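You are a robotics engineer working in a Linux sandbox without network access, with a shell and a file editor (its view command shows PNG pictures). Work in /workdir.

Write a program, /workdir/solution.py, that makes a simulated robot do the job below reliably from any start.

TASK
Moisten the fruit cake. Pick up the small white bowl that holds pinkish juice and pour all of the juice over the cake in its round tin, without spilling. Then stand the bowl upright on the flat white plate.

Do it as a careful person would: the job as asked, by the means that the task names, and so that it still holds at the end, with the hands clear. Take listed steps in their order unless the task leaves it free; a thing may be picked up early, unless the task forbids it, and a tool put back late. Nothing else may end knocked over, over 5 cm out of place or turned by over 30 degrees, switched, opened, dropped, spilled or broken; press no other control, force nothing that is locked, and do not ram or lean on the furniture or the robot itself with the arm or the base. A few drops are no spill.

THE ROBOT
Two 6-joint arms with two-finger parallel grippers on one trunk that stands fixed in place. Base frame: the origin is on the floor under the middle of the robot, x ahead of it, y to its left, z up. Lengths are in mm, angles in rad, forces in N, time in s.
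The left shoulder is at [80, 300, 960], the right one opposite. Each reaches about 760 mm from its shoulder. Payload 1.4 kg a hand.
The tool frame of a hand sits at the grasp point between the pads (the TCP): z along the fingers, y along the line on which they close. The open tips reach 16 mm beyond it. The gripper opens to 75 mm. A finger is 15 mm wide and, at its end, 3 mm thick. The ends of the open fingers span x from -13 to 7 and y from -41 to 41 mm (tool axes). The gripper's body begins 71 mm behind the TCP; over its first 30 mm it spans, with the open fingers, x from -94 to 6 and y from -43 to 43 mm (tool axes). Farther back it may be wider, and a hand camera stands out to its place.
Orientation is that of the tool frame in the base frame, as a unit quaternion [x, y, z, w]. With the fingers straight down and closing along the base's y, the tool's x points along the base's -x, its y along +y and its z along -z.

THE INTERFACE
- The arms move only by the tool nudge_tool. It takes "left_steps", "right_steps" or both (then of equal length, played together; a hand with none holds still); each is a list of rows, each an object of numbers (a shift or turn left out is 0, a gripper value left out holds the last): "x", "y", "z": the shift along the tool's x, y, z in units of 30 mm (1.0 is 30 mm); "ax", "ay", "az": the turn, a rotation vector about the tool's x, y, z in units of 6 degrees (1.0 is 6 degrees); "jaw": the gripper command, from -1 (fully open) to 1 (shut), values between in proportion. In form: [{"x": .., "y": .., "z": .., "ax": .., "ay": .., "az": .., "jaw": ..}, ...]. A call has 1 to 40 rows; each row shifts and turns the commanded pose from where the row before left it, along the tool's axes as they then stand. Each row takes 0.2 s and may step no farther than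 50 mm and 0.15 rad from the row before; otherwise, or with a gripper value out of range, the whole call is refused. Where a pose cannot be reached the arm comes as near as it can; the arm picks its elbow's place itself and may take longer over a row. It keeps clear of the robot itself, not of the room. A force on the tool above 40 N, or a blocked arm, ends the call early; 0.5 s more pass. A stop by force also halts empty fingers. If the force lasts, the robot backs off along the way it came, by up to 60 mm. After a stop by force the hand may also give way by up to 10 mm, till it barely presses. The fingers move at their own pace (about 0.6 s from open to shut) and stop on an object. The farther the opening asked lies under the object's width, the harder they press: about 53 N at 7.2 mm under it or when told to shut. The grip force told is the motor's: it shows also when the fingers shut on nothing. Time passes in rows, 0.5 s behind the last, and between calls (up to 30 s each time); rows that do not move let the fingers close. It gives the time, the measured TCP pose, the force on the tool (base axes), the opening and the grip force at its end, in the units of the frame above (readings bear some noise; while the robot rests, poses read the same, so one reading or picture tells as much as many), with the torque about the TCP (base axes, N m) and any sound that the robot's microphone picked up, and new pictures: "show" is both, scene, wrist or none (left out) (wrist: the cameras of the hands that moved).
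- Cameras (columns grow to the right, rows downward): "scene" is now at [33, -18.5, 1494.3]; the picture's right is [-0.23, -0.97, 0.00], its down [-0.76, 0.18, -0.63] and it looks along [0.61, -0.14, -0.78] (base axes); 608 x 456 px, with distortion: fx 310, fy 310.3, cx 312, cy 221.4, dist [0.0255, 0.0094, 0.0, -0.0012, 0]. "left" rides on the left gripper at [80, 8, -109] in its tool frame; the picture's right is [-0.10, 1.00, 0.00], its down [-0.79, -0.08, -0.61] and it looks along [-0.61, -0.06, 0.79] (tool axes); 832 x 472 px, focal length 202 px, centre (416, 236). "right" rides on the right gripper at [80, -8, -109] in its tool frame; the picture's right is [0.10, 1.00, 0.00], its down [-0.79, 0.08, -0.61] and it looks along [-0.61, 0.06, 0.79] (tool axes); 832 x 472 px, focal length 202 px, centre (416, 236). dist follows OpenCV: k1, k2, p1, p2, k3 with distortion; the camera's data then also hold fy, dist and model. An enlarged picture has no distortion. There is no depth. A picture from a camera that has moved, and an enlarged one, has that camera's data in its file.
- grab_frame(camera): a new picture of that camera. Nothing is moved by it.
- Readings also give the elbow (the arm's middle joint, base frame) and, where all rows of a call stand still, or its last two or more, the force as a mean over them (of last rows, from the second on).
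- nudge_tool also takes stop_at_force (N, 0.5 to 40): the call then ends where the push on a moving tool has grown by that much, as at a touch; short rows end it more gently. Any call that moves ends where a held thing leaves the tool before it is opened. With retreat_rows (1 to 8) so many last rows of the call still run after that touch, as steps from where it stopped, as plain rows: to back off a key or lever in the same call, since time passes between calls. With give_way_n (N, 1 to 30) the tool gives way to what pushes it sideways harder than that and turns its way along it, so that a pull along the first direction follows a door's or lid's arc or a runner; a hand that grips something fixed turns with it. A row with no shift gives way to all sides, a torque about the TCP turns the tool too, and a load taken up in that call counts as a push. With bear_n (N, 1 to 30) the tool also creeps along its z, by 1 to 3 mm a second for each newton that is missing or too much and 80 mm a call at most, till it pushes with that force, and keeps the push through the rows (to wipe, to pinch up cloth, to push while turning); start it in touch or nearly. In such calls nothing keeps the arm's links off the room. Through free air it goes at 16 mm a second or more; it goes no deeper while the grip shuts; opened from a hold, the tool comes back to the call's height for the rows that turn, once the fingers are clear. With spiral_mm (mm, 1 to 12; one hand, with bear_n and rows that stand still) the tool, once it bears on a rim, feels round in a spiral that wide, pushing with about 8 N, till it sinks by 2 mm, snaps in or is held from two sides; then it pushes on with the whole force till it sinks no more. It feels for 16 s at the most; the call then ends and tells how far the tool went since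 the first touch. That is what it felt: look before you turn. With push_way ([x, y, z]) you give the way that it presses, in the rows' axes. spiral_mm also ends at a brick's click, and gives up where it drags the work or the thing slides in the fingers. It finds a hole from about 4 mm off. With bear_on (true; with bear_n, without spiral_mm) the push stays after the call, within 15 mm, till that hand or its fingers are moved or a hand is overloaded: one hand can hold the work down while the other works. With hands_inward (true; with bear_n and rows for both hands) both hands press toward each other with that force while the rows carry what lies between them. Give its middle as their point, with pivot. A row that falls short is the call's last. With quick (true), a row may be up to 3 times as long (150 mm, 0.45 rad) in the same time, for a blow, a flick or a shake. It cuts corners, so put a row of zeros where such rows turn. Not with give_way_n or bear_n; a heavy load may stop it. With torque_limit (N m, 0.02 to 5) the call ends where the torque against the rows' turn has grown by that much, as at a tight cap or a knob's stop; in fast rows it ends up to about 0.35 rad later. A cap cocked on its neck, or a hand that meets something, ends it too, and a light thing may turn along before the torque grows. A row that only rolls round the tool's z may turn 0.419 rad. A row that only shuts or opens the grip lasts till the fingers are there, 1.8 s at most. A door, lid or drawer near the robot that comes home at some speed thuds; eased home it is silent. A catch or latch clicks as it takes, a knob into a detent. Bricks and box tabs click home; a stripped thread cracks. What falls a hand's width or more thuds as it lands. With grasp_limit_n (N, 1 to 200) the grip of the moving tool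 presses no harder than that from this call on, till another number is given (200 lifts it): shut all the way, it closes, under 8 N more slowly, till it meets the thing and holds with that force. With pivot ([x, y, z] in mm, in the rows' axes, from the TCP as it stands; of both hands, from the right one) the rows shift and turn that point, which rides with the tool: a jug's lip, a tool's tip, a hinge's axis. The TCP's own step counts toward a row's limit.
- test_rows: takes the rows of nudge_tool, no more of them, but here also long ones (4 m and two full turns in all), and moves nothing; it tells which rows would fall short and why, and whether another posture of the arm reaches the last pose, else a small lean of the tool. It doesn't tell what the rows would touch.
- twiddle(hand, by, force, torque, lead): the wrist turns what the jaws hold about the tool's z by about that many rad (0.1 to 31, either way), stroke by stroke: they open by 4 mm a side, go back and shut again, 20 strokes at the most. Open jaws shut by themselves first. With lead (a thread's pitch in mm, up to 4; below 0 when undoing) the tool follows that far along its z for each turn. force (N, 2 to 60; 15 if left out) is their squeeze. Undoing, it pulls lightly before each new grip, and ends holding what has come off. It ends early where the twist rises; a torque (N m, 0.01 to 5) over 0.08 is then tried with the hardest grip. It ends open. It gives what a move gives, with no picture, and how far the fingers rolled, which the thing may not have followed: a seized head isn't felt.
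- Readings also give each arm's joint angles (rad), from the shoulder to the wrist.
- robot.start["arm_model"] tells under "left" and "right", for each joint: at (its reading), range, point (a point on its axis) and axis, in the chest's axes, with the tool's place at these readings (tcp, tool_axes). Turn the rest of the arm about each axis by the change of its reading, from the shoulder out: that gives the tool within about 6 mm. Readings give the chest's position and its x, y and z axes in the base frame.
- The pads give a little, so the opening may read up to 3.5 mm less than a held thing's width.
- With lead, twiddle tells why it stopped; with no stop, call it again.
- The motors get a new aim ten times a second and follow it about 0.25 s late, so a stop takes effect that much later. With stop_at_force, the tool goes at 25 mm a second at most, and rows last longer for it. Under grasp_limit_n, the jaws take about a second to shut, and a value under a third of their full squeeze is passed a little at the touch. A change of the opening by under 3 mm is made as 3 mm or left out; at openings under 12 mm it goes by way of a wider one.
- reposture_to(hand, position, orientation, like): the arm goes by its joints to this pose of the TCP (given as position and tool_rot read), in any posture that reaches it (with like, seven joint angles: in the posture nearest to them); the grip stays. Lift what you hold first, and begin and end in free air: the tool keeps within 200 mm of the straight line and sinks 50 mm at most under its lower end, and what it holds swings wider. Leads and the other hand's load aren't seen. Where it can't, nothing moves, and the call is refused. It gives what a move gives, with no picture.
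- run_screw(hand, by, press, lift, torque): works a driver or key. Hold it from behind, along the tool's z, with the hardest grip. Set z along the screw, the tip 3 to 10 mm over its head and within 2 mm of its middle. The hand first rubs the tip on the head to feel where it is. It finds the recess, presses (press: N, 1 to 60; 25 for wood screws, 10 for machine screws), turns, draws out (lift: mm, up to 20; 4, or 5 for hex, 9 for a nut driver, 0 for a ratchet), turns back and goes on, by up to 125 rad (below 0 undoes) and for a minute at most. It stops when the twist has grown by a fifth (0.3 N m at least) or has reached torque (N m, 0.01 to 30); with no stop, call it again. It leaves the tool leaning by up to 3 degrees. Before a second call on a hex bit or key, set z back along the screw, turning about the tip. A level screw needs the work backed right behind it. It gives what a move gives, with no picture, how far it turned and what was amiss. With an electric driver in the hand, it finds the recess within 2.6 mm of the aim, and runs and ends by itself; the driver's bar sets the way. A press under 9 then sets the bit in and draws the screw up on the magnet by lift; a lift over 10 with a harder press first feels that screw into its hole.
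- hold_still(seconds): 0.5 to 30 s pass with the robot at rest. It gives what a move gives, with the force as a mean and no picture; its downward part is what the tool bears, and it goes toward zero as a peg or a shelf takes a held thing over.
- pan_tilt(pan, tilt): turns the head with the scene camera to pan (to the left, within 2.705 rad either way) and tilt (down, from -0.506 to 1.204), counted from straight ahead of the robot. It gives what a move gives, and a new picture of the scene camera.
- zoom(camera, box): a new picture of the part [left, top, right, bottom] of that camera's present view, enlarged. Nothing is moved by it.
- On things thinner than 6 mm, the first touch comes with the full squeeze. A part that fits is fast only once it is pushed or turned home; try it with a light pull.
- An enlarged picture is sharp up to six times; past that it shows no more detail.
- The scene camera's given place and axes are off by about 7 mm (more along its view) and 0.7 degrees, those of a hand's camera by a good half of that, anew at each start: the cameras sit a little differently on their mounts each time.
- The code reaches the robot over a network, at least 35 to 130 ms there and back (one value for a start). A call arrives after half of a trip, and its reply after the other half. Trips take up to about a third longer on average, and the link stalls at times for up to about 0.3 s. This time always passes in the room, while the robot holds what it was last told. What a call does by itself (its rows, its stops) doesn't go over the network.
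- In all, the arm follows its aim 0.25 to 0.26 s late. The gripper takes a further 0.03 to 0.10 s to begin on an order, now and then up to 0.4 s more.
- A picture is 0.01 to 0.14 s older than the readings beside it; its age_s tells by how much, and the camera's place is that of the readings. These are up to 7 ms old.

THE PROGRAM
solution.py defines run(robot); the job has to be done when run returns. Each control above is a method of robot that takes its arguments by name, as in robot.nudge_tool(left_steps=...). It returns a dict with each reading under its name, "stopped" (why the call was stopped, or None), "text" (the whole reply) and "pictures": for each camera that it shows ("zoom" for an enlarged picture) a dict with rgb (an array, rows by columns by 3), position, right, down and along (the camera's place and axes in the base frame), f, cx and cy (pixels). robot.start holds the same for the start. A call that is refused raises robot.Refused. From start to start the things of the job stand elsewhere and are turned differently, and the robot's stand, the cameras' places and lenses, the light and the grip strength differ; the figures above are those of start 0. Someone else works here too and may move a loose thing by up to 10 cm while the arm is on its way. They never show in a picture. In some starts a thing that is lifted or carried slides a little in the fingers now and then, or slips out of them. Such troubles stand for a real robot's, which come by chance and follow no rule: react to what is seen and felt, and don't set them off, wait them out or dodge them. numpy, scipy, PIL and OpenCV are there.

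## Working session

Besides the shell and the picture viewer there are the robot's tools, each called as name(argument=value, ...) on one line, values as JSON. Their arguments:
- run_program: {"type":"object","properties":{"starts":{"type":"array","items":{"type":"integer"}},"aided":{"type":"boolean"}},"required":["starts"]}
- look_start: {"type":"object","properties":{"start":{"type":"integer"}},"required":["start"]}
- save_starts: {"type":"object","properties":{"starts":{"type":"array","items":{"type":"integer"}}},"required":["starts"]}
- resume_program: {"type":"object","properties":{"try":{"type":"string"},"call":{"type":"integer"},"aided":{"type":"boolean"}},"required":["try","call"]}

Start 0 reads:
time: 0.0
left_position: [312.3, 300.9, 1034.1]
left_tool_rot: [0.001, 1.0, 0.0, 0.018]
left_ft_force: [-0.2, -0.5, 1.1]
left_wrist_torque: [0.0, -0.01, 0.0]
left_gripper_width: 75.1
left_gripper_force: 0.0
left_joint angles: [-0.003, 0.079, 0.0, 1.522, 1.503, 1.569, -0.005]
left_elbow: [101.1, 300.0, 1222.9]
right_position: [236.5, -463.2, 1035.0]
right_tool_rot: [0.002, 1.0, -0.005, 0.0]
right_ft_force: [0.0, -1.3, 0.2]
right_wrist_torque: [-0.02, -0.01, 0.02]
right_gripper_width: 75.1
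right_gripper_force: 0.2
right_joint angles: [-0.632, 0.023, 0.0, 1.583, 1.529, 1.58, -0.627]
right_elbow: [80.9, -315.0, 1223.9]
chest position: [0.1, 0.0, 960.0]
chest axes: [[1.0, 0.0, 0.0], [0.0, 1.0, 0.0], [0.0, 0.0, 1.0]]
head pan, tilt: [-0.229, 0.89]
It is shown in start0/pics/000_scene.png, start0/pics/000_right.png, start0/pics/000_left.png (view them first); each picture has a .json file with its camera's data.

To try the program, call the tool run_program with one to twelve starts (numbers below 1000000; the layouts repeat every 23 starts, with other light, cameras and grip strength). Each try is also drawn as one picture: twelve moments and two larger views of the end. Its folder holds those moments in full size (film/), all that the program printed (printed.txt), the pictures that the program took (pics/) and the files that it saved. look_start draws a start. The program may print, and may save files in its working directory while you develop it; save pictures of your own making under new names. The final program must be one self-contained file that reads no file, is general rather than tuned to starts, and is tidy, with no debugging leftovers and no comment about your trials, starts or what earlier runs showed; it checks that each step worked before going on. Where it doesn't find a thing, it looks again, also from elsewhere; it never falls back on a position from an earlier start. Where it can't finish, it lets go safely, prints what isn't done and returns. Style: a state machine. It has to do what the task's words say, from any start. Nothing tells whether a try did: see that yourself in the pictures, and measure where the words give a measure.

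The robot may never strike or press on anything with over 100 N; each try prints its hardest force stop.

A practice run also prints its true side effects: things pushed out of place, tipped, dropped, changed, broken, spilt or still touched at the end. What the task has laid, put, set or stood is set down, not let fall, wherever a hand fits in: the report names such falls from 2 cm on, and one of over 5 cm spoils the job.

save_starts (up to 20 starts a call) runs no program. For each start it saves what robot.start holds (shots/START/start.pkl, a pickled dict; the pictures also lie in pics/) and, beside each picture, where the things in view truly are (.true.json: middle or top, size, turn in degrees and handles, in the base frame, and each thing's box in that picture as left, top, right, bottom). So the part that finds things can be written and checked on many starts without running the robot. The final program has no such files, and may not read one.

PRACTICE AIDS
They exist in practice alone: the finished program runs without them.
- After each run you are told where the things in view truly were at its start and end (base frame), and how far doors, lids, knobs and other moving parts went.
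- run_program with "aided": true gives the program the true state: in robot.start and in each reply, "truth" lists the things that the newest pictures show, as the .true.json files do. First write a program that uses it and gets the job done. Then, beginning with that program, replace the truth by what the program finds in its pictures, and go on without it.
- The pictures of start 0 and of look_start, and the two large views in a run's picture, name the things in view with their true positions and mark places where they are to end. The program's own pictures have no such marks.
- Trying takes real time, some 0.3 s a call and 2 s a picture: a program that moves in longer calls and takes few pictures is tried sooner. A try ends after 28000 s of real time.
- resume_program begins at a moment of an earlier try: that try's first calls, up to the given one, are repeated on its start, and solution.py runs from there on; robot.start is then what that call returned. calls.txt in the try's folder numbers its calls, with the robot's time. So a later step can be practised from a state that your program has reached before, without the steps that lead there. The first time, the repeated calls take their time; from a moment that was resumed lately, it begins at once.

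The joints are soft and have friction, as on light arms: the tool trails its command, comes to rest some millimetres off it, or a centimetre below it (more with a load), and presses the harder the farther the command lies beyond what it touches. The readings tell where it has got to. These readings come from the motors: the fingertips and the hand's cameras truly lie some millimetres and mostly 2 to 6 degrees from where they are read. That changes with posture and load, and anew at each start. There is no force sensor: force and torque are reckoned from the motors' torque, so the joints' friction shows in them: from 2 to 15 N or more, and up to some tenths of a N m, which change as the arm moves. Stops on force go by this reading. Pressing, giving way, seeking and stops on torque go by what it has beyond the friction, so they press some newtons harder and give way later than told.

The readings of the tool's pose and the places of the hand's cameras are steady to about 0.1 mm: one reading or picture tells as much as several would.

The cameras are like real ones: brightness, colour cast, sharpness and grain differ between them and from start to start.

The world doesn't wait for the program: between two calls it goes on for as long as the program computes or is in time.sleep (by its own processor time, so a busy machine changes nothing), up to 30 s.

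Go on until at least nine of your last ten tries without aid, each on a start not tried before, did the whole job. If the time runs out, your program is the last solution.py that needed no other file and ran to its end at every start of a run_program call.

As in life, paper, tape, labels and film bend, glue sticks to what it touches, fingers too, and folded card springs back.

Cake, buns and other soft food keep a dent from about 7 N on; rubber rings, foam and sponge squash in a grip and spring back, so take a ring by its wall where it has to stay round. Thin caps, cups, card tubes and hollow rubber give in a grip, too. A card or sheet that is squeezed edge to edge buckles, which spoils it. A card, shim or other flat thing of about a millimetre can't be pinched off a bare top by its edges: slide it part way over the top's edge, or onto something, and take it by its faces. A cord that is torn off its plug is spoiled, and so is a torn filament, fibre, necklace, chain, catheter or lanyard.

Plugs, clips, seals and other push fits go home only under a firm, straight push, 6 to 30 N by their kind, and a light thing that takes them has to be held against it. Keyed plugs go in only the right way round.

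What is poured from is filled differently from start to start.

```bash
cd /workdir; ls -laR . | head -50; cat start0/pics/*.json; nproc; free -g; python3 -c "import numpy, scipy, cv2, PIL; print(numpy.__version__, scipy.__version__, cv2.__version__, PIL.__version__)"
```

```text
.:
total 16
drwxr-xr-x  4 agent agent 4096 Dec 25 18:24 .
drwxr-xr-x 22 root  root  4096 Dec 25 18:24 ..
drwxr-xr-x  2 agent agent 4096 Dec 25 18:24 pics
drwxr-xr-x  3 agent agent 4096 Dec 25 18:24 start0

./pics:
total 8
drwxr-xr-x 2 agent agent 4096 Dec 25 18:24 .
drwxr-xr-x 4 agent agent 4096 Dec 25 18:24 ..

./start0:
total 12
drwxr-xr-x 3 agent agent 4096 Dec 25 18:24 .
drwxr-xr-x 4 agent agent 4096 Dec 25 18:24 ..
drwxr-xr-x 2 agent agent 4096 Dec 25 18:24 pics

./start0/pics:
total 1736
drwxr-xr-x 2 agent agent   4096 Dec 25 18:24 .
drwxr-xr-x 3 agent agent   4096 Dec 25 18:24 ..
-rw-r--r-- 1 agent agent    197 Jan  1  1970 000_left.json
-rw-r--r-- 1 agent agent 707181 Jan  1  1970 000_left.png
-rw-r--r-- 1 agent agent    198 Jan  1  1970 000_right.json
-rw-r--r-- 1 agent agent 547832 Jan  1  1970 000_right.png
-rw-r--r-- 1 agent agent    271 Jan  1  1970 000_scene.json
-rw-r--r-- 1 agent agent 497315 Jan  1  1970 000_scene.png
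{"position": [228.0, 308.5, 1140.7], "right": [0.0988, 0.9951, 0.0034], "down": [0.7634, -0.0779, 0.6412], "along": [0.6383, -0.0608, -0.7673], "f": 202.5, "cx": 416.0, "cy": 236.0, "age_s": 0.082}{"position": [156.4, -469.0, 1144.5], "right": [-0.0933, 0.9956, -0.0103], "down": [0.7877, 0.0802, 0.6108], "along": [0.6089, 0.0489, -0.7918], "f": 202.5, "cx": 416.0, "cy": 236.0, "age_s": 0.099}{"position": [33.0, -18.5, 1494.3], "right": [-0.2269, -0.9739, 0.0], "down": [-0.7574, 0.1765, -0.6287], "along": [0.6123, -0.1427, -0.7776], "f": 310.0, "cx": 312.0, "cy": 221.4, "fy": 310.3, "dist": [0.0255, 0.0094, 0.0, -0.0012, 0], "model": "radial", "age_s": 0.108}2
               total        used        free      shared  buff/cache   available
Mem:               3           0           3           0           0           3
Swap:              0           0           0
2.3.5 1.16.1 4.12.0 12.3.0
```

View /workdir/start0/pics/000_scene.png

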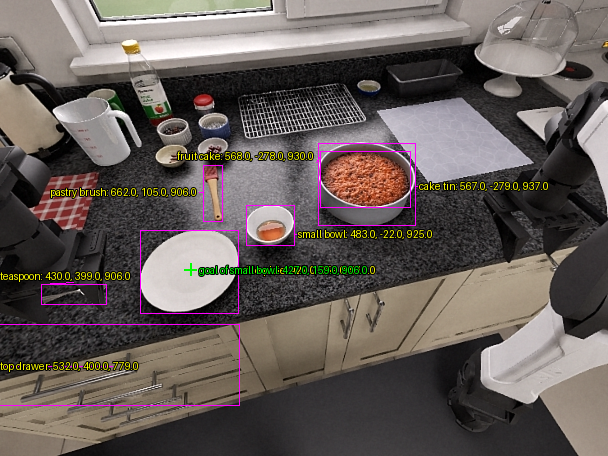

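View /workdir/start0/pics/000_right.png

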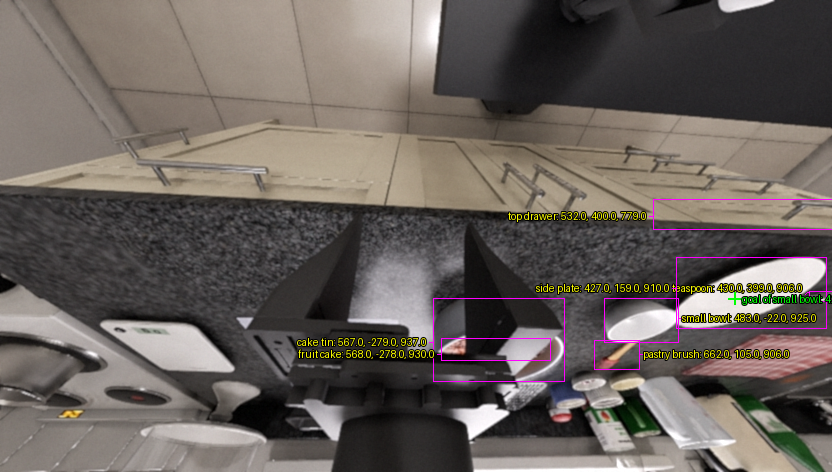

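View /workdir/start0/pics/000_left.png

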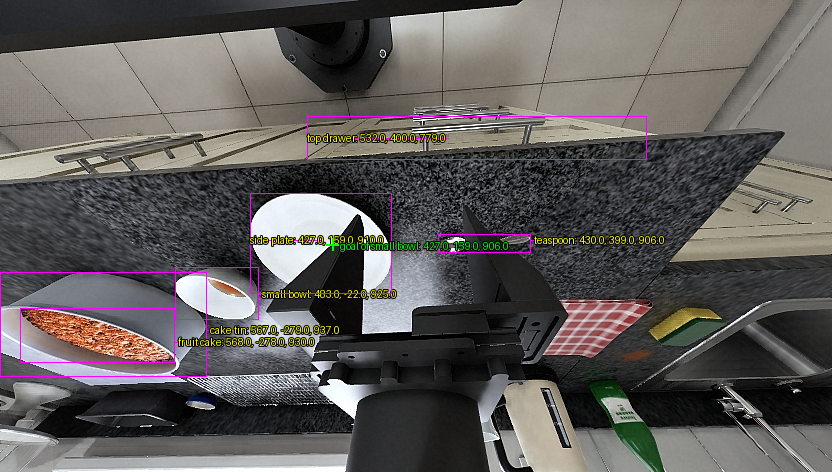

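save_starts(starts=[0,1,2,3,4,5,6,7,8,9,10,11,12,13,14,15,16,17,18,19])

```text
shots/0: start.pkl, pics/000_scene.true.json, pics/000_right.true.json, pics/000_left.true.json
shots/1: start.pkl, pics/000_scene.true.json, pics/000_right.true.json, pics/000_left.true.json
shots/2: start.pkl, pics/000_scene.true.json, pics/000_right.true.json, pics/000_left.true.json
shots/3: start.pkl, pics/000_scene.true.json, pics/000_right.true.json, pics/000_left.true.json
shots/4: start.pkl, pics/000_scene.true.json, pics/000_right.true.json, pics/000_left.true.json
shots/5: start.pkl, pics/000_scene.true.json, pics/000_right.true.json, pics/000_left.true.json
shots/6: start.pkl, pics/000_scene.true.json, pics/000_right.true.json, pics/000_left.true.json
shots/7: start.pkl, pics/000_scene.true.json, pics/000_right.true.json, pics/000_left.true.json
shots/8: start.pkl, pics/000_scene.true.json, pics/000_right.true.json, pics/000_left.true.json
shots/9: start.pkl, pics/000_scene.true.json, pics/000_right.true.json, pics/000_left.true.json
shots/10: start.pkl, pics/000_scene.true.json, pics/000_right.true.json, pics/000_left.true.json
shots/11: start.pkl, pics/000_scene.true.json, pics/000_right.true.json, pics/000_left.true.json
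shots/12: start.pkl, pics/000_scene.true.json, pics/000_right.true.json, pics/000_left.true.json
shots/13: start.pkl, pics/000_scene.true.json, pics/000_right.true.json, pics/000_left.true.json
shots/14: start.pkl, pics/000_scene.true.json, pics/000_right.true.json, pics/000_left.true.json
shots/15: start.pkl, pics/000_scene.true.json, pics/000_right.true.json, pics/000_left.true.json
shots/16: start.pkl, pics/000_scene.true.json, pics/000_right.true.json, pics/000_left.true.json
shots/17: start.pkl, pics/000_scene.true.json, pics/000_right.true.json, pics/000_left.true.json
shots/18: start.pkl, pics/000_scene.true.json, pics/000_right.true.json, pics/000_left.true.json
shots/19: start.pkl, pics/000_scene.true.json, pics/000_right.true.json, pics/000_left.true.json
```

```bash
cd /workdir; ls -R shots/0; cat shots/0/pics/000_scene.true.json; echo; python3 -c "
import pickle
s=pickle.load(open('shots/0/start.pkl','rb'))
def show(d,ind=0):
    for k,v in d.items():
        if isinstance(v,dict):
            print(' '*ind+k+':'); show(v,ind+2)
        elif hasattr(v,'shape'): print(' '*ind+k, v.shape, v.dtype, v if v.size<20 else '')
        else: print(' '*ind+k, repr(v))
show(s)
"
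```

```text
shots/0:
pics
start.pkl

shots/0/pics:
000_left.json
000_left.png
000_left.true.json
000_right.json
000_right.png
000_right.true.json
000_scene.json
000_scene.png
000_scene.true.json
{"time_s": 0.0, "things": [{"name": "small bowl", "centre": [483.0, -22.0, 925.0], "size": [108.0, 106.0, 49.0], "yaw": -94.0, "tilt": 0, "foot_top_z": [900.0, 949.0], "box": [246, 205, 294, 245]}, {"name": "cake tin", "centre": [567.0, -279.0, 937.0], "size": [242.0, 242.0, 75.0], "yaw": -58.0, "tilt": 0, "foot_top_z": [900.0, 975.0], "box": [318, 143, 415, 225]}, {"name": "plate", "top": [427.0, 159.0, 906.0], "size": [117.0, 117.0], "yaw": 174.0}, {"name": "teaspoon", "centre": [430.0, 399.0, 906.0], "size": [138.0, 28.0, 13.0], "yaw": -90.0, "tilt": 1, "foot_top_z": [898.0, 914.0], "handles": [[430.0, 425.0, 906.0]], "box": [41, 284, 106, 304]}, {"name": "side plate", "centre": [427.0, 159.0, 910.0], "size": [200.0, 197.0, 20.0], "yaw": 174.0, "tilt": 0, "foot_top_z": [900.0, 920.0], "box": [140, 230, 238, 313]}, {"name": "top drawer", "centre": [532.0, 400.0, 779.0], "handles": [[287.0, 400.0, 797.0]], "moves": "slides", "axis": [-1.0, 0.0, 0.0], "now": 0.0, "shut_open": [0.0, 475.0], "box": [-15, 324, 239, 405]}, {"name": "fruit cake", "centre": [568.0, -278.0, 930.0], "corners": [[678.0, -266.0, 943.0], [555.0, -168.0, 943.0], [456.0, -292.0, 943.0], [580.0, -390.0, 943.0]], "top_z": 965.0, "box": [320, 151, 410, 207]}, {"name": "pastry brush", "centre": [662.0, 105.0, 906.0], "size": [206.0, 36.0, 11.0], "yaw": 4.0, "tilt": 0, "foot_top_z": [900.0, 911.0], "handles": [[623.0, 102.0, 905.0]], "box": [203, 165, 222, 221]}]}
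stopped None
text 'time: 0.0\nleft_position: [312.3, 300.9, 1034.1]\nleft_tool_rot: [0.001, 1.0, 0.0, 0.018]\nleft_ft_force: [-0.2, -0.5, 1.1]\nleft_wrist_torque: [0.0, -0.01, 0.0]\nleft_gripper_width: 75.1\nleft_gripper_force: 0.0\nleft_joint angles: [-0.003, 0.079, 0.0, 1.522, 1.503, 1.569, -0.005]\nleft_elbow: [101.1, 300.0, 1222.9]\nright_position: [236.5, -463.2, 1035.0]\nright_tool_rot: [0.002, 1.0, -0.005, 0.0]\nright_ft_force: [0.0, -1.3, 0.2]\nright_wrist_torque: [-0.02, -0.01, 0.02]\nright_gripper_width: 75.1\nright_gripper_force: 0.2\nright_joint angles: [-0.632, 0.023, 0.0, 1.583, 1.529, 1.58, -0.627]\nright_elbow: [80.9, -315.0, 1223.9]\nchest position: [0.1, 0.0, 960.0]\nchest axes: [[1.0, 0.0, 0.0], [0.0, 1.0, 0.0], [0.0, 0.0, 1.0]]\nhead pan, tilt: [-0.229, 0.89]'
time 0.0
left_position [312.3, 300.9, 1034.1]
left_tool_rot [0.001, 1.0, 0.0, 0.018]
left_ft_force [-0.2, -0.5, 1.1]
left_wrist_torque [0.0, -0.01, 0.0]
left_gripper_width 75.1
left_gripper_force 0.0
left_joint angles [-0.003, 0.079, 0.0, 1.522, 1.503, 1.569, -0.005]
left_elbow [101.1, 300.0, 1222.9]
right_position [236.5, -463.2, 1035.0]
right_tool_rot [0.002, 1.0, -0.005, 0.0]
right_ft_force [0.0, -1.3, 0.2]
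right_wrist_torque [-0.02, -0.01, 0.02]
right_gripper_width 75.1
right_gripper_force 0.2
right_joint angles [-0.632, 0.023, 0.0, 1.583, 1.529, 1.58, -0.627]
right_elbow [80.9, -315.0, 1223.9]
chest position [0.1, 0.0, 960.0]
chest axes [[1.0, 0.0, 0.0], [0.0, 1.0, 0.0], [0.0, 0.0, 1.0]]
head pan, tilt [-0.229, 0.89]
pictures:
  scene:
    position (3,) float64 [  33.   -18.5 1494.3]
    right (3,) float64 [-0.2269 -0.9739  0.    ]
    down (3,) float64 [-0.7574  0.1765 -0.6287]
    along (3,) float64 [ 0.6123 -0.1427 -0.7776]
    f 310.0
    cx 312.0
    cy 221.4
    fy 310.3
    dist (5,) float64 [ 0.0255  0.0094  0.     -0.0012  0.    ]
    model 'radial'
    age_s 0.108
    rgb (456, 608, 3) uint8 
  right:
    position (3,) float64 [ 156.4 -469.  1144.5]
    right (3,) float64 [-0.0933  0.9956 -0.0103]
    down (3,) float64 [0.7877 0.0802 0.6108]
    along (3,) float64 [ 0.6089  0.0489 -0.7918]
    f 202.5
    cx 416.0
    cy 236.0
    age_s 0.099
    rgb (472, 832, 3) uint8 
  left:
    position (3,) float64 [ 228.   308.5 1140.7]
    right (3,) float64 [0.0988 0.9951 0.0034]
    down (3,) float64 [ 0.7634 -0.0779  0.6412]
    along (3,) float64 [ 0.6383 -0.0608 -0.7673]
    f 202.5
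    cx 416.0
    cy 236.0
    age_s 0.082
    rgb (472, 832, 3) uint8 
arm_model:
  left:
    at [-0.00349, 0.07871, 0.0, 1.52245, 1.5036, 1.56975, -0.00489]
    range [[-2.58309, 3.01942], [-1.53589, 2.05949], [0.0, 0.0], [0.03491, 3.05433], [-1.53589, 1.53589], [0.03491, 3.10669], [-2.05949, 2.05949]]
    point [[60.0, 300.0, -40.9], [80.0, 300.0, 0.0], [80.0, 300.0, 0.0], [100.8, 300.1, 263.2], [347.5, 301.0, 315.7], [389.7, 301.1, 243.2], [351.5, 301.0, 206.5]]
    axis [[0.0, 0.0, -1.0], [-0.0035, 1.0, 0.0], [0.0, 0.0, 0.0], [-0.0035, 1.0, 0.0], [-0.0035, 1.0, 0.0], [0.9993, 0.0035, 0.0368], [-0.0368, 0.0009, 0.9993]]
    slides [False, False, False, False, False, False, False]
    tcp [312.4, 300.9, 74.0]
    tool_axes [[-0.9993, 0.0015, -0.0368], [0.0015, 1.0, -0.0008], [0.0368, -0.0009, -0.9993]]
  right:
    at [-0.63163, 0.02286, 0.0, 1.58371, 1.52926, 1.58022, -0.62727]
    range [[-2.58309, 3.01942], [-1.53589, 2.05949], [0.0, 0.0], [0.03491, 3.05433], [-1.53589, 1.53589], [0.03491, 3.10669], [-2.05949, 2.05949]]
    point [[60.0, -300.0, -40.9], [76.2, -311.8, 0.0], [76.2, -311.8, 0.0], [81.0, -315.4, 263.9], [280.4, -461.2, 315.1], [312.6, -484.8, 241.4], [280.7, -461.9, 205.8]]
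    axis [[0.0, 0.0, 1.0], [0.5905, 0.8071, 0.0], [0.0, 0.0, 0.0], [0.5905, 0.8071, 0.0], [0.5905, 0.8071, 0.0], [-0.807, 0.5905, -0.0059], [-0.0008, -0.0111, -0.9999]]
    slides [False, False, False, False, False, False, False]
    tcp [236.6, -463.1, 74.9]
    tool_axes [[-1.0, 0.0043, 0.0008], [0.0043, 0.9999, -0.0111], [-0.0008, -0.0111, -0.9999]]
```

save_starts(starts=[20,21,22,23,24,25,26,27,28,29,30,31,32,33,34,35,36,37,38,39])

```text
shots/20: start.pkl, pics/000_scene.true.json, pics/000_right.true.json, pics/000_left.true.json
shots/21: start.pkl, pics/000_scene.true.json, pics/000_right.true.json, pics/000_left.true.json
shots/22: start.pkl, pics/000_scene.true.json, pics/000_right.true.json, pics/000_left.true.json
shots/23: start.pkl, pics/000_scene.true.json, pics/000_right.true.json, pics/000_left.true.json
shots/24: start.pkl, pics/000_scene.true.json, pics/000_right.true.json, pics/000_left.true.json
shots/25: start.pkl, pics/000_scene.true.json, pics/000_right.true.json, pics/000_left.true.json
shots/26: start.pkl, pics/000_scene.true.json, pics/000_right.true.json, pics/000_left.true.json
shots/27: start.pkl, pics/000_scene.true.json, pics/000_right.true.json, pics/000_left.true.json
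shots/28: start.pkl, pics/000_scene.true.json, pics/000_right.true.json, pics/000_left.true.json
shots/29: start.pkl, pics/000_scene.true.json, pics/000_right.true.json, pics/000_left.true.json
shots/30: start.pkl, pics/000_scene.true.json, pics/000_right.true.json, pics/000_left.true.json
shots/31: start.pkl, pics/000_scene.true.json, pics/000_right.true.json, pics/000_left.true.json
shots/32: start.pkl, pics/000_scene.true.json, pics/000_right.true.json, pics/000_left.true.json
shots/33: start.pkl, pics/000_scene.true.json, pics/000_right.true.json, pics/000_left.true.json
shots/34: start.pkl, pics/000_scene.true.json, pics/000_right.true.json, pics/000_left.true.json
shots/35: start.pkl, pics/000_scene.true.json, pics/000_right.true.json, pics/000_left.true.json
shots/36: start.pkl, pics/000_scene.true.json, pics/000_right.true.json, pics/000_left.true.json
shots/37: start.pkl, pics/000_scene.true.json, pics/000_right.true.json, pics/000_left.true.json
shots/38: start.pkl, pics/000_scene.true.json, pics/000_right.true.json, pics/000_left.true.json
shots/39: start.pkl, pics/000_scene.true.json, pics/000_right.true.json, pics/000_left.true.json
```

```bash
cd /workdir; mkdir -p tmp; cat > tmp/summ.py <<'E'
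import pickle, json, numpy as np
from PIL import Image, ImageDraw
for i in range(40):
    s=pickle.load(open(f'shots/{i}/start.pkl','rb'))
    T={}
    for c in ['left','right','scene']:
        for t in json.load(open(f'shots/{i}/pics/000_{c}.true.json'))['things']: T[t['name']]=t
    f=lambda n:(str([int(x) for x in T[n]['centre']])+str([int(x) for x in T[n].get('size',[])])) if n in T else None
    print(i, 'B',f('small bowl'),'T',f('cake tin'),'P',f('side plate'),'cake',T['fruit cake']['top_z'], T['small bowl']['foot_top_z'], s['head pan, tilt'], s['chest position'])
    print('      ', s['left_position'], s['right_position'], [ (k,[int(x) for x in v['centre']]) for k,v in T.items() if k not in('small bowl','cake tin','side plate','plate','fruit cake')])
for k in range(0,40,9):
    im=Image.new('RGB',(608*3,456*3))
    for j in range(9):
        if k+j<40:
            s=pickle.load(open(f'shots/{k+j}/start.pkl','rb'))
            p=Image.fromarray(s['pictures']['scene']['rgb']); ImageDraw.Draw(p).text((5,5),str(k+j),fill=(255,255,0))
            im.paste(p,(608*(j%3),456*(j//3)))
    im.save(f'tmp/sheet{k}.png')
E
python3 tmp/summ.py
```

```text
0 B [483, -22, 925][108, 106, 49] T [567, -279, 937][242, 242, 75] P [427, 159, 910][200, 197, 20] cake 965.0 [900.0, 949.0] [-0.229, 0.89] [0.1, 0.0, 960.0]
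       [312.3, 300.9, 1034.1] [236.5, -463.2, 1035.0] [('teaspoon', [430, 399, 906]), ('top drawer', [532, 400, 779]), ('pastry brush', [662, 105, 906])]
1 B [687, -17, 925][108, 106, 49] T [536, -279, 937][242, 242, 75] P [448, 59, 910][200, 197, 20] cake 965.0 [900.0, 949.0] [-0.511, 0.757] [-0.1, 0.1, 960.0]
       [307.4, 298.3, 884.8] [306.9, -302.7, 884.5] [('teaspoon', [480, 399, 906]), ('top drawer', [582, 400, 779]), ('right middle cupboard door', [384, -349, 511]), ('second drawer', [582, 400, 635])]
2 B [659, 58, 925][108, 106, 49] T [447, -200, 937][242, 242, 75] P [454, 231, 910][200, 197, 20] cake 965.0 [900.0, 949.0] [-0.154, 0.942] [0.2, 0.0, 959.9]
       [298.6, 246.3, 884.2] [290.2, -375.5, 884.2] [('teaspoon', [480, 499, 906]), ('top drawer', [582, 500, 779]), ('right middle cupboard door', [384, -249, 511]), ('pastry brush', [712, 205, 906]), ('left middle cupboard door', [384, 49, 511]), ('right cupboard drawer', [582, -700, 779])]
3 B [461, -9, 925][108, 106, 49] T [408, -244, 937][242, 242, 75] P [403, 191, 910][200, 197, 20] cake 965.0 [900.0, 949.0] [-0.154, 0.794] [0.0, 0.1, 960.0]
       [307.1, 297.7, 1032.9] [236.4, -462.1, 1034.1] [('teaspoon', [430, 399, 906]), ('top drawer', [532, 400, 779]), ('pastry brush', [662, 105, 906])]
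4 B [530, -30, 925][108, 106, 49] T [533, -265, 937][242, 242, 75] P [421, 162, 910][200, 197, 20] cake 965.0 [900.0, 949.0] [-0.298, 0.923] [0.1, 0.0, 960.0]
       [304.8, 298.6, 1031.1] [242.2, -465.4, 1034.2] [('teaspoon', [430, 399, 906]), ('top drawer', [532, 400, 779]), ('pastry brush', [662, 105, 906])]
5 B [634, 24, 925][108, 106, 49] T [699, -240, 937][242, 242, 75] P [482, 248, 910][200, 197, 20] cake 965.0 [900.0, 949.0] [-0.175, 0.693] [-0.0, -0.1, 959.9]
       [304.0, 302.3, 889.1] [306.9, -302.5, 884.6] [('teaspoon', [480, 449, 906]), ('top drawer', [582, 450, 779]), ('right middle cupboard door', [384, -299, 511]), ('second drawer', [582, 450, 635]), ('pastry brush', [712, 155, 906])]
6 B [536, 125, 925][108, 106, 49] T [520, -125, 937][242, 242, 75] P [550, 300, 910][200, 197, 20] cake 965.0 [900.0, 949.0] [0.079, 0.862] [0.2, -0.1, 960.0]
       [306.5, 299.9, 885.4] [306.0, -297.3, 884.7] [('teaspoon', [530, 549, 906]), ('right middle cupboard door', [434, -199, 511]), ('top drawer', [632, 550, 779]), ('left middle cupboard door', [434, 99, 511])]
7 B [474, -20, 925][108, 106, 49] T [511, -310, 937][242, 242, 75] P [407, 177, 910][200, 197, 20] cake 965.0 [900.0, 949.0] [-0.061, 0.841] [-0.2, 0.1, 959.9]
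       [306.4, 302.2, 1032.2] [237.0, -463.6, 1034.4] [('teaspoon', [430, 399, 906]), ('top drawer', [532, 400, 779]), ('pastry brush', [662, 105, 906])]
8 B [653, -7, 925][108, 106, 49] T [572, -263, 937][242, 242, 75] P [401, 179, 910][200, 197, 20] cake 965.0 [900.0, 949.0] [-0.138, 0.988] [-0.1, 0.0, 960.0]
       [309.6, 297.5, 1032.7] [238.3, -461.6, 1034.1] [('teaspoon', [430, 399, 906]), ('top drawer', [532, 400, 779]), ('pastry brush', [662, 105, 906])]
9 B [668, 53, 925][108, 106, 49] T [620, -160, 937][242, 242, 75] P [474, 284, 910][200, 197, 20] cake 965.0 [900.0, 949.0] [0.096, 0.972] [0.1, -0.1, 960.1]
       [305.9, 299.4, 884.0] [305.0, -298.2, 884.2] [('teaspoon', [480, 499, 906]), ('top drawer', [582, 500, 779]), ('right middle cupboard door', [384, -249, 511]), ('second drawer', [582, 500, 635]), ('pastry brush', [712, 205, 906])]
10 B [576, -19, 925][108, 106, 49] T [588, -253, 937][242, 242, 75] P [392, 199, 910][200, 197, 20] cake 965.0 [900.0, 949.0] [-0.042, 0.915] [0.0, 0.2, 959.9]
       [306.9, 302.4, 1033.3] [237.0, -462.7, 1034.2] [('teaspoon', [430, 449, 906]), ('top drawer', [532, 450, 779]), ('pastry brush', [662, 155, 906])]
11 B [458, 10, 925][108, 106, 49] T [398, -271, 937][242, 242, 75] P [413, 212, 910][200, 197, 20] cake 965.0 [900.0, 949.0] [-0.108, 1.075] [0.0, -0.0, 960.0]
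       [306.2, 298.1, 1033.3] [236.9, -463.1, 1034.6] [('teaspoon', [430, 449, 906]), ('top drawer', [532, 450, 779]), ('pastry brush', [662, 155, 906])]
12 B [662, 62, 925][108, 106, 49] T [598, -187, 937][242, 242, 75] P [440, 134, 910][200, 197, 20] cake 965.0 [900.0, 949.0] [-0.23, 0.794] [0.0, -0.0, 960.1]
       [307.0, 298.2, 885.5] [303.3, -298.1, 884.7] [('teaspoon', [480, 499, 906]), ('top drawer', [582, 500, 779]), ('right middle cupboard door', [384, -249, 511]), ('second drawer', [582, 500, 635]), ('pastry brush', [712, 205, 906])]
13 B [514, -5, 925][108, 106, 49] T [660, -225, 937][242, 242, 75] P [454, 185, 910][200, 197, 20] cake 965.0 [900.0, 949.0] [-0.274, 0.822] [0.0, -0.1, 960.0]
       [307.4, 302.5, 885.9] [306.0, -302.2, 884.3] [('teaspoon', [480, 449, 906]), ('top drawer', [582, 450, 779]), ('right middle cupboard door', [384, -299, 511]), ('second drawer', [582, 450, 635]), ('pastry brush', [712, 155, 906])]
14 B [747, 37, 925][108, 106, 49] T [587, -247, 937][242, 242, 75] P [508, 228, 910][200, 197, 20] cake 965.0 [900.0, 949.0] [0.009, 0.778] [-0.1, 0.2, 960.0]
       [305.2, 301.4, 886.5] [306.3, -299.9, 884.2] [('teaspoon', [530, 449, 906]), ('top drawer', [632, 450, 779]), ('right middle cupboard door', [434, -299, 511]), ('second drawer', [632, 450, 635])]
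15 B [682, 58, 925][108, 106, 49] T [629, -195, 937][242, 242, 75] P [530, 282, 910][200, 197, 20] cake 965.0 [900.0, 949.0] [-0.14, 0.855] [-0.1, -0.1, 960.0]
       [306.8, 297.8, 892.0] [398.8, -300.5, 889.0] [('teaspoon', [580, 499, 906]), ('right middle cupboard door', [484, -249, 511]), ('top drawer', [682, 500, 779])]
16 B [492, -52, 925][108, 106, 49] T [480, -285, 937][242, 242, 75] P [432, 178, 910][200, 197, 20] cake 965.0 [900.0, 949.0] [-0.332, 0.82] [-0.0, -0.1, 960.0]
       [305.8, 301.1, 1032.6] [237.8, -460.8, 1033.6] [('teaspoon', [430, 399, 906]), ('top drawer', [532, 400, 779]), ('pastry brush', [662, 105, 906])]
17 B [491, -1, 925][108, 106, 49] T [491, -262, 937][242, 242, 75] P [405, 198, 910][200, 197, 20] cake 965.0 [900.0, 949.0] [-0.229, 0.981] [0.1, 0.1, 959.8]
       [305.4, 299.6, 1033.2] [238.2, -460.6, 1034.0] [('teaspoon', [430, 449, 906]), ('top drawer', [532, 450, 779]), ('pastry brush', [662, 155, 906])]
18 B [493, 9, 925][108, 106, 49] T [396, -273, 937][242, 242, 75] P [396, 228, 910][200, 197, 20] cake 965.0 [900.0, 949.0] [-0.159, 1.035] [-0.0, 0.0, 960.0]
       [315.3, 298.0, 1033.7] [237.5, -463.0, 1034.8] [('teaspoon', [430, 450, 906]), ('top drawer', [532, 450, 779]), ('pastry brush', [662, 155, 906])]
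19 B [637, 58, 925][108, 106, 49] T [594, -201, 937][242, 242, 75] P [398, 183, 910][200, 197, 20] cake 965.0 [900.0, 949.0] [-0.009, 0.976] [-0.1, 0.1, 960.0]
       [306.5, 297.6, 1031.1] [245.9, -468.3, 1032.7] [('teaspoon', [430, 449, 906]), ('top drawer', [532, 450, 779]), ('pastry brush', [662, 155, 906])]
20 B [725, 22, 925][108, 106, 49] T [504, -197, 937][242, 242, 75] P [486, 210, 910][200, 197, 20] cake 965.0 [900.0, 949.0] [-0.129, 0.681] [-0.0, -0.1, 959.9]
       [305.2, 300.4, 884.2] [293.7, -376.0, 884.4] [('teaspoon', [530, 449, 906]), ('top drawer', [632, 450, 779]), ('right middle cupboard door', [434, -299, 511]), ('second drawer', [632, 450, 635])]
21 B [530, 20, 925][108, 106, 49] T [497, -186, 937][242, 242, 75] P [450, 200, 910][200, 197, 20] cake 965.0 [900.0, 949.0] [-0.024, 0.92] [-0.2, 0.2, 960.0]
       [306.2, 299.9, 1033.7] [237.4, -463.3, 1034.8] [('teaspoon', [430, 449, 906]), ('top drawer', [532, 450, 779]), ('pastry brush', [662, 155, 906])]
22 B [645, 17, 925][108, 106, 49] T [497, -258, 937][242, 242, 75] P [427, 242, 910][200, 197, 20] cake 965.0 [900.0, 949.0] [-0.162, 0.951] [-0.1, 0.1, 959.9]
       [303.1, 299.9, 1032.5] [238.7, -462.4, 1034.5] [('teaspoon', [430, 449, 906]), ('top drawer', [532, 450, 779]), ('pastry brush', [662, 155, 906])]
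23 B [483, -22, 925][108, 106, 49] T [567, -279, 937][242, 242, 75] P [427, 159, 910][200, 197, 20] cake 965.0 [900.0, 949.0] [-0.325, 0.977] [-0.0, 0.1, 960.0]
       [312.4, 302.8, 1033.9] [238.0, -461.3, 1034.3] [('teaspoon', [430, 399, 906]), ('top drawer', [532, 400, 779]), ('pastry brush', [662, 105, 906])]
24 B [687, -17, 925][108, 106, 49] T [536, -279, 937][242, 242, 75] P [448, 59, 910][200, 197, 20] cake 965.0 [900.0, 949.0] [-0.335, 0.806] [0.0, 0.1, 959.9]
       [307.5, 300.6, 884.8] [307.1, -302.7, 884.5] [('teaspoon', [480, 399, 906]), ('top drawer', [582, 400, 779]), ('second drawer', [582, 400, 635]), ('right middle cupboard door', [384, -349, 511])]
25 B [659, 58, 925][108, 106, 49] T [447, -200, 937][242, 242, 75] P [454, 231, 910][200, 197, 20] cake 965.0 [900.0, 949.0] [-0.195, 0.855] [-0.2, 0.1, 960.0]
       [297.8, 244.5, 884.2] [289.2, -375.9, 884.6] [('teaspoon', [480, 499, 906]), ('top drawer', [582, 500, 779]), ('right middle cupboard door', [384, -249, 511]), ('left middle cupboard door', [384, 49, 511]), ('pastry brush', [712, 205, 906]), ('right cupboard drawer', [582, -700, 779])]
26 B [461, -9, 925][108, 106, 49] T [408, -244, 937][242, 242, 75] P [403, 191, 910][200, 197, 20] cake 965.0 [900.0, 949.0] [-0.298, 1.011] [0.0, 0.1, 960.1]
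       [306.9, 300.8, 1033.1] [236.9, -461.7, 1033.7] [('teaspoon', [430, 399, 906]), ('top drawer', [532, 400, 779]), ('pastry brush', [662, 105, 906])]
27 B [530, -30, 925][108, 106, 49] T [533, -265, 937][242, 242, 75] P [421, 162, 910][200, 197, 20] cake 965.0 [900.0, 949.0] [-0.227, 0.878] [0.1, -0.0, 960.1]
       [304.6, 302.2, 1031.5] [241.4, -467.0, 1034.3] [('teaspoon', [430, 399, 906]), ('top drawer', [532, 400, 779]), ('pastry brush', [662, 105, 906])]
28 B [634, 24, 925][108, 106, 49] T [699, -240, 937][242, 242, 75] P [482, 248, 910][200, 197, 20] cake 965.0 [900.0, 949.0] [-0.166, 0.716] [0.0, -0.1, 960.0]
       [303.5, 299.8, 889.0] [306.7, -298.3, 884.7] [('teaspoon', [480, 449, 906]), ('top drawer', [582, 450, 779]), ('right middle cupboard door', [384, -299, 511]), ('second drawer', [582, 450, 635]), ('pastry brush', [712, 155, 906])]
29 B [536, 125, 925][108, 106, 49] T [520, -125, 937][242, 242, 75] P [550, 300, 910][200, 197, 20] cake 965.0 [900.0, 949.0] [-0.171, 1.042] [0.1, 0.0, 960.1]
       [306.3, 300.1, 885.3] [306.0, -297.5, 884.5] [('teaspoon', [530, 549, 906]), ('right middle cupboard door', [434, -199, 511]), ('top drawer', [632, 550, 779]), ('left middle cupboard door', [434, 99, 511])]
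30 B [474, -20, 925][108, 106, 49] T [511, -310, 937][242, 242, 75] P [407, 177, 910][200, 197, 20] cake 965.0 [900.0, 949.0] [-0.024, 0.866] [-0.1, -0.0, 960.0]
       [307.1, 301.6, 1031.4] [238.5, -461.3, 1033.8] [('teaspoon', [430, 399, 906]), ('top drawer', [532, 400, 779]), ('pastry brush', [662, 105, 906])]
31 B [653, -7, 925][108, 106, 49] T [572, -263, 937][242, 242, 75] P [401, 179, 910][200, 197, 20] cake 965.0 [900.0, 949.0] [-0.098, 0.967] [0.1, -0.0, 959.9]
       [309.7, 298.2, 1032.8] [238.1, -461.5, 1034.0] [('teaspoon', [430, 399, 906]), ('top drawer', [532, 400, 779]), ('pastry brush', [662, 105, 906])]
32 B [668, 53, 925][108, 106, 49] T [620, -160, 937][242, 242, 75] P [474, 284, 910][200, 197, 20] cake 965.0 [900.0, 949.0] [0.047, 0.785] [-0.0, -0.0, 960.0]
       [306.5, 301.9, 884.3] [305.4, -298.4, 884.2] [('teaspoon', [480, 499, 906]), ('top drawer', [582, 500, 779]), ('right middle cupboard door', [384, -249, 511]), ('second drawer', [582, 500, 635]), ('pastry brush', [712, 205, 906])]
33 B [576, -19, 925][108, 106, 49] T [588, -253, 937][242, 242, 75] P [392, 199, 910][200, 197, 20] cake 965.0 [900.0, 949.0] [-0.089, 0.962] [-0.0, 0.2, 959.9]
       [306.6, 300.5, 1033.4] [237.0, -462.8, 1034.6] [('teaspoon', [430, 449, 906]), ('top drawer', [532, 450, 779]), ('pastry brush', [662, 155, 906])]
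34 B [458, 10, 925][108, 106, 49] T [398, -271, 937][242, 242, 75] P [413, 212, 910][200, 197, 20] cake 965.0 [900.0, 949.0] [-0.126, 1.052] [0.0, 0.0, 959.7]
       [306.1, 302.1, 1033.1] [236.8, -463.2, 1034.6] [('teaspoon', [430, 449, 906]), ('top drawer', [532, 450, 779]), ('pastry brush', [662, 155, 906])]
35 B [662, 62, 925][108, 106, 49] T [598, -187, 937][242, 242, 75] P [440, 134, 910][200, 197, 20] cake 965.0 [900.0, 949.0] [-0.236, 0.876] [0.1, -0.1, 960.1]
       [306.7, 302.0, 885.5] [303.5, -298.3, 884.9] [('teaspoon', [480, 499, 906]), ('top drawer', [582, 500, 779]), ('right middle cupboard door', [384, -249, 511]), ('second drawer', [582, 500, 635]), ('pastry brush', [712, 205, 906])]
36 B [514, -5, 925][108, 106, 49] T [660, -225, 937][242, 242, 75] P [454, 185, 910][200, 197, 20] cake 965.0 [900.0, 949.0] [0.089, 0.771] [0.2, 0.1, 960.0]
       [307.5, 302.3, 885.3] [305.9, -302.4, 884.3] [('teaspoon', [480, 449, 906]), ('top drawer', [582, 450, 779]), ('right middle cupboard door', [384, -299, 511]), ('second drawer', [582, 450, 635]), ('pastry brush', [712, 155, 906])]
37 B [747, 37, 925][108, 106, 49] T [587, -247, 937][242, 242, 75] P [508, 228, 910][200, 197, 20] cake 965.0 [900.0, 949.0] [-0.037, 0.745] [0.1, -0.1, 959.9]
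       [306.7, 301.0, 890.1] [306.3, -300.0, 884.3] [('teaspoon', [530, 449, 906]), ('top drawer', [632, 450, 779]), ('right middle cupboard door', [434, -299, 511]), ('second drawer', [632, 450, 635])]
38 B [682, 58, 925][108, 106, 49] T [629, -195, 937][242, 242, 75] P [530, 282, 910][200, 197, 20] cake 965.0 [900.0, 949.0] [0.077, 0.908] [0.1, 0.0, 959.9]
       [306.7, 302.1, 893.0] [400.1, -298.1, 889.8] [('teaspoon', [580, 499, 906]), ('right middle cupboard door', [484, -249, 511]), ('top drawer', [682, 500, 779])]
39 B [492, -52, 925][108, 106, 49] T [480, -285, 937][242, 242, 75] P [432, 178, 910][200, 197, 20] cake 965.0 [900.0, 949.0] [-0.346, 1.059] [0.0, -0.1, 959.9]
       [306.6, 301.7, 1032.3] [237.0, -462.0, 1033.7] [('teaspoon', [430, 399, 906]), ('top drawer', [532, 400, 779]), ('pastry brush', [662, 105, 906])]
```

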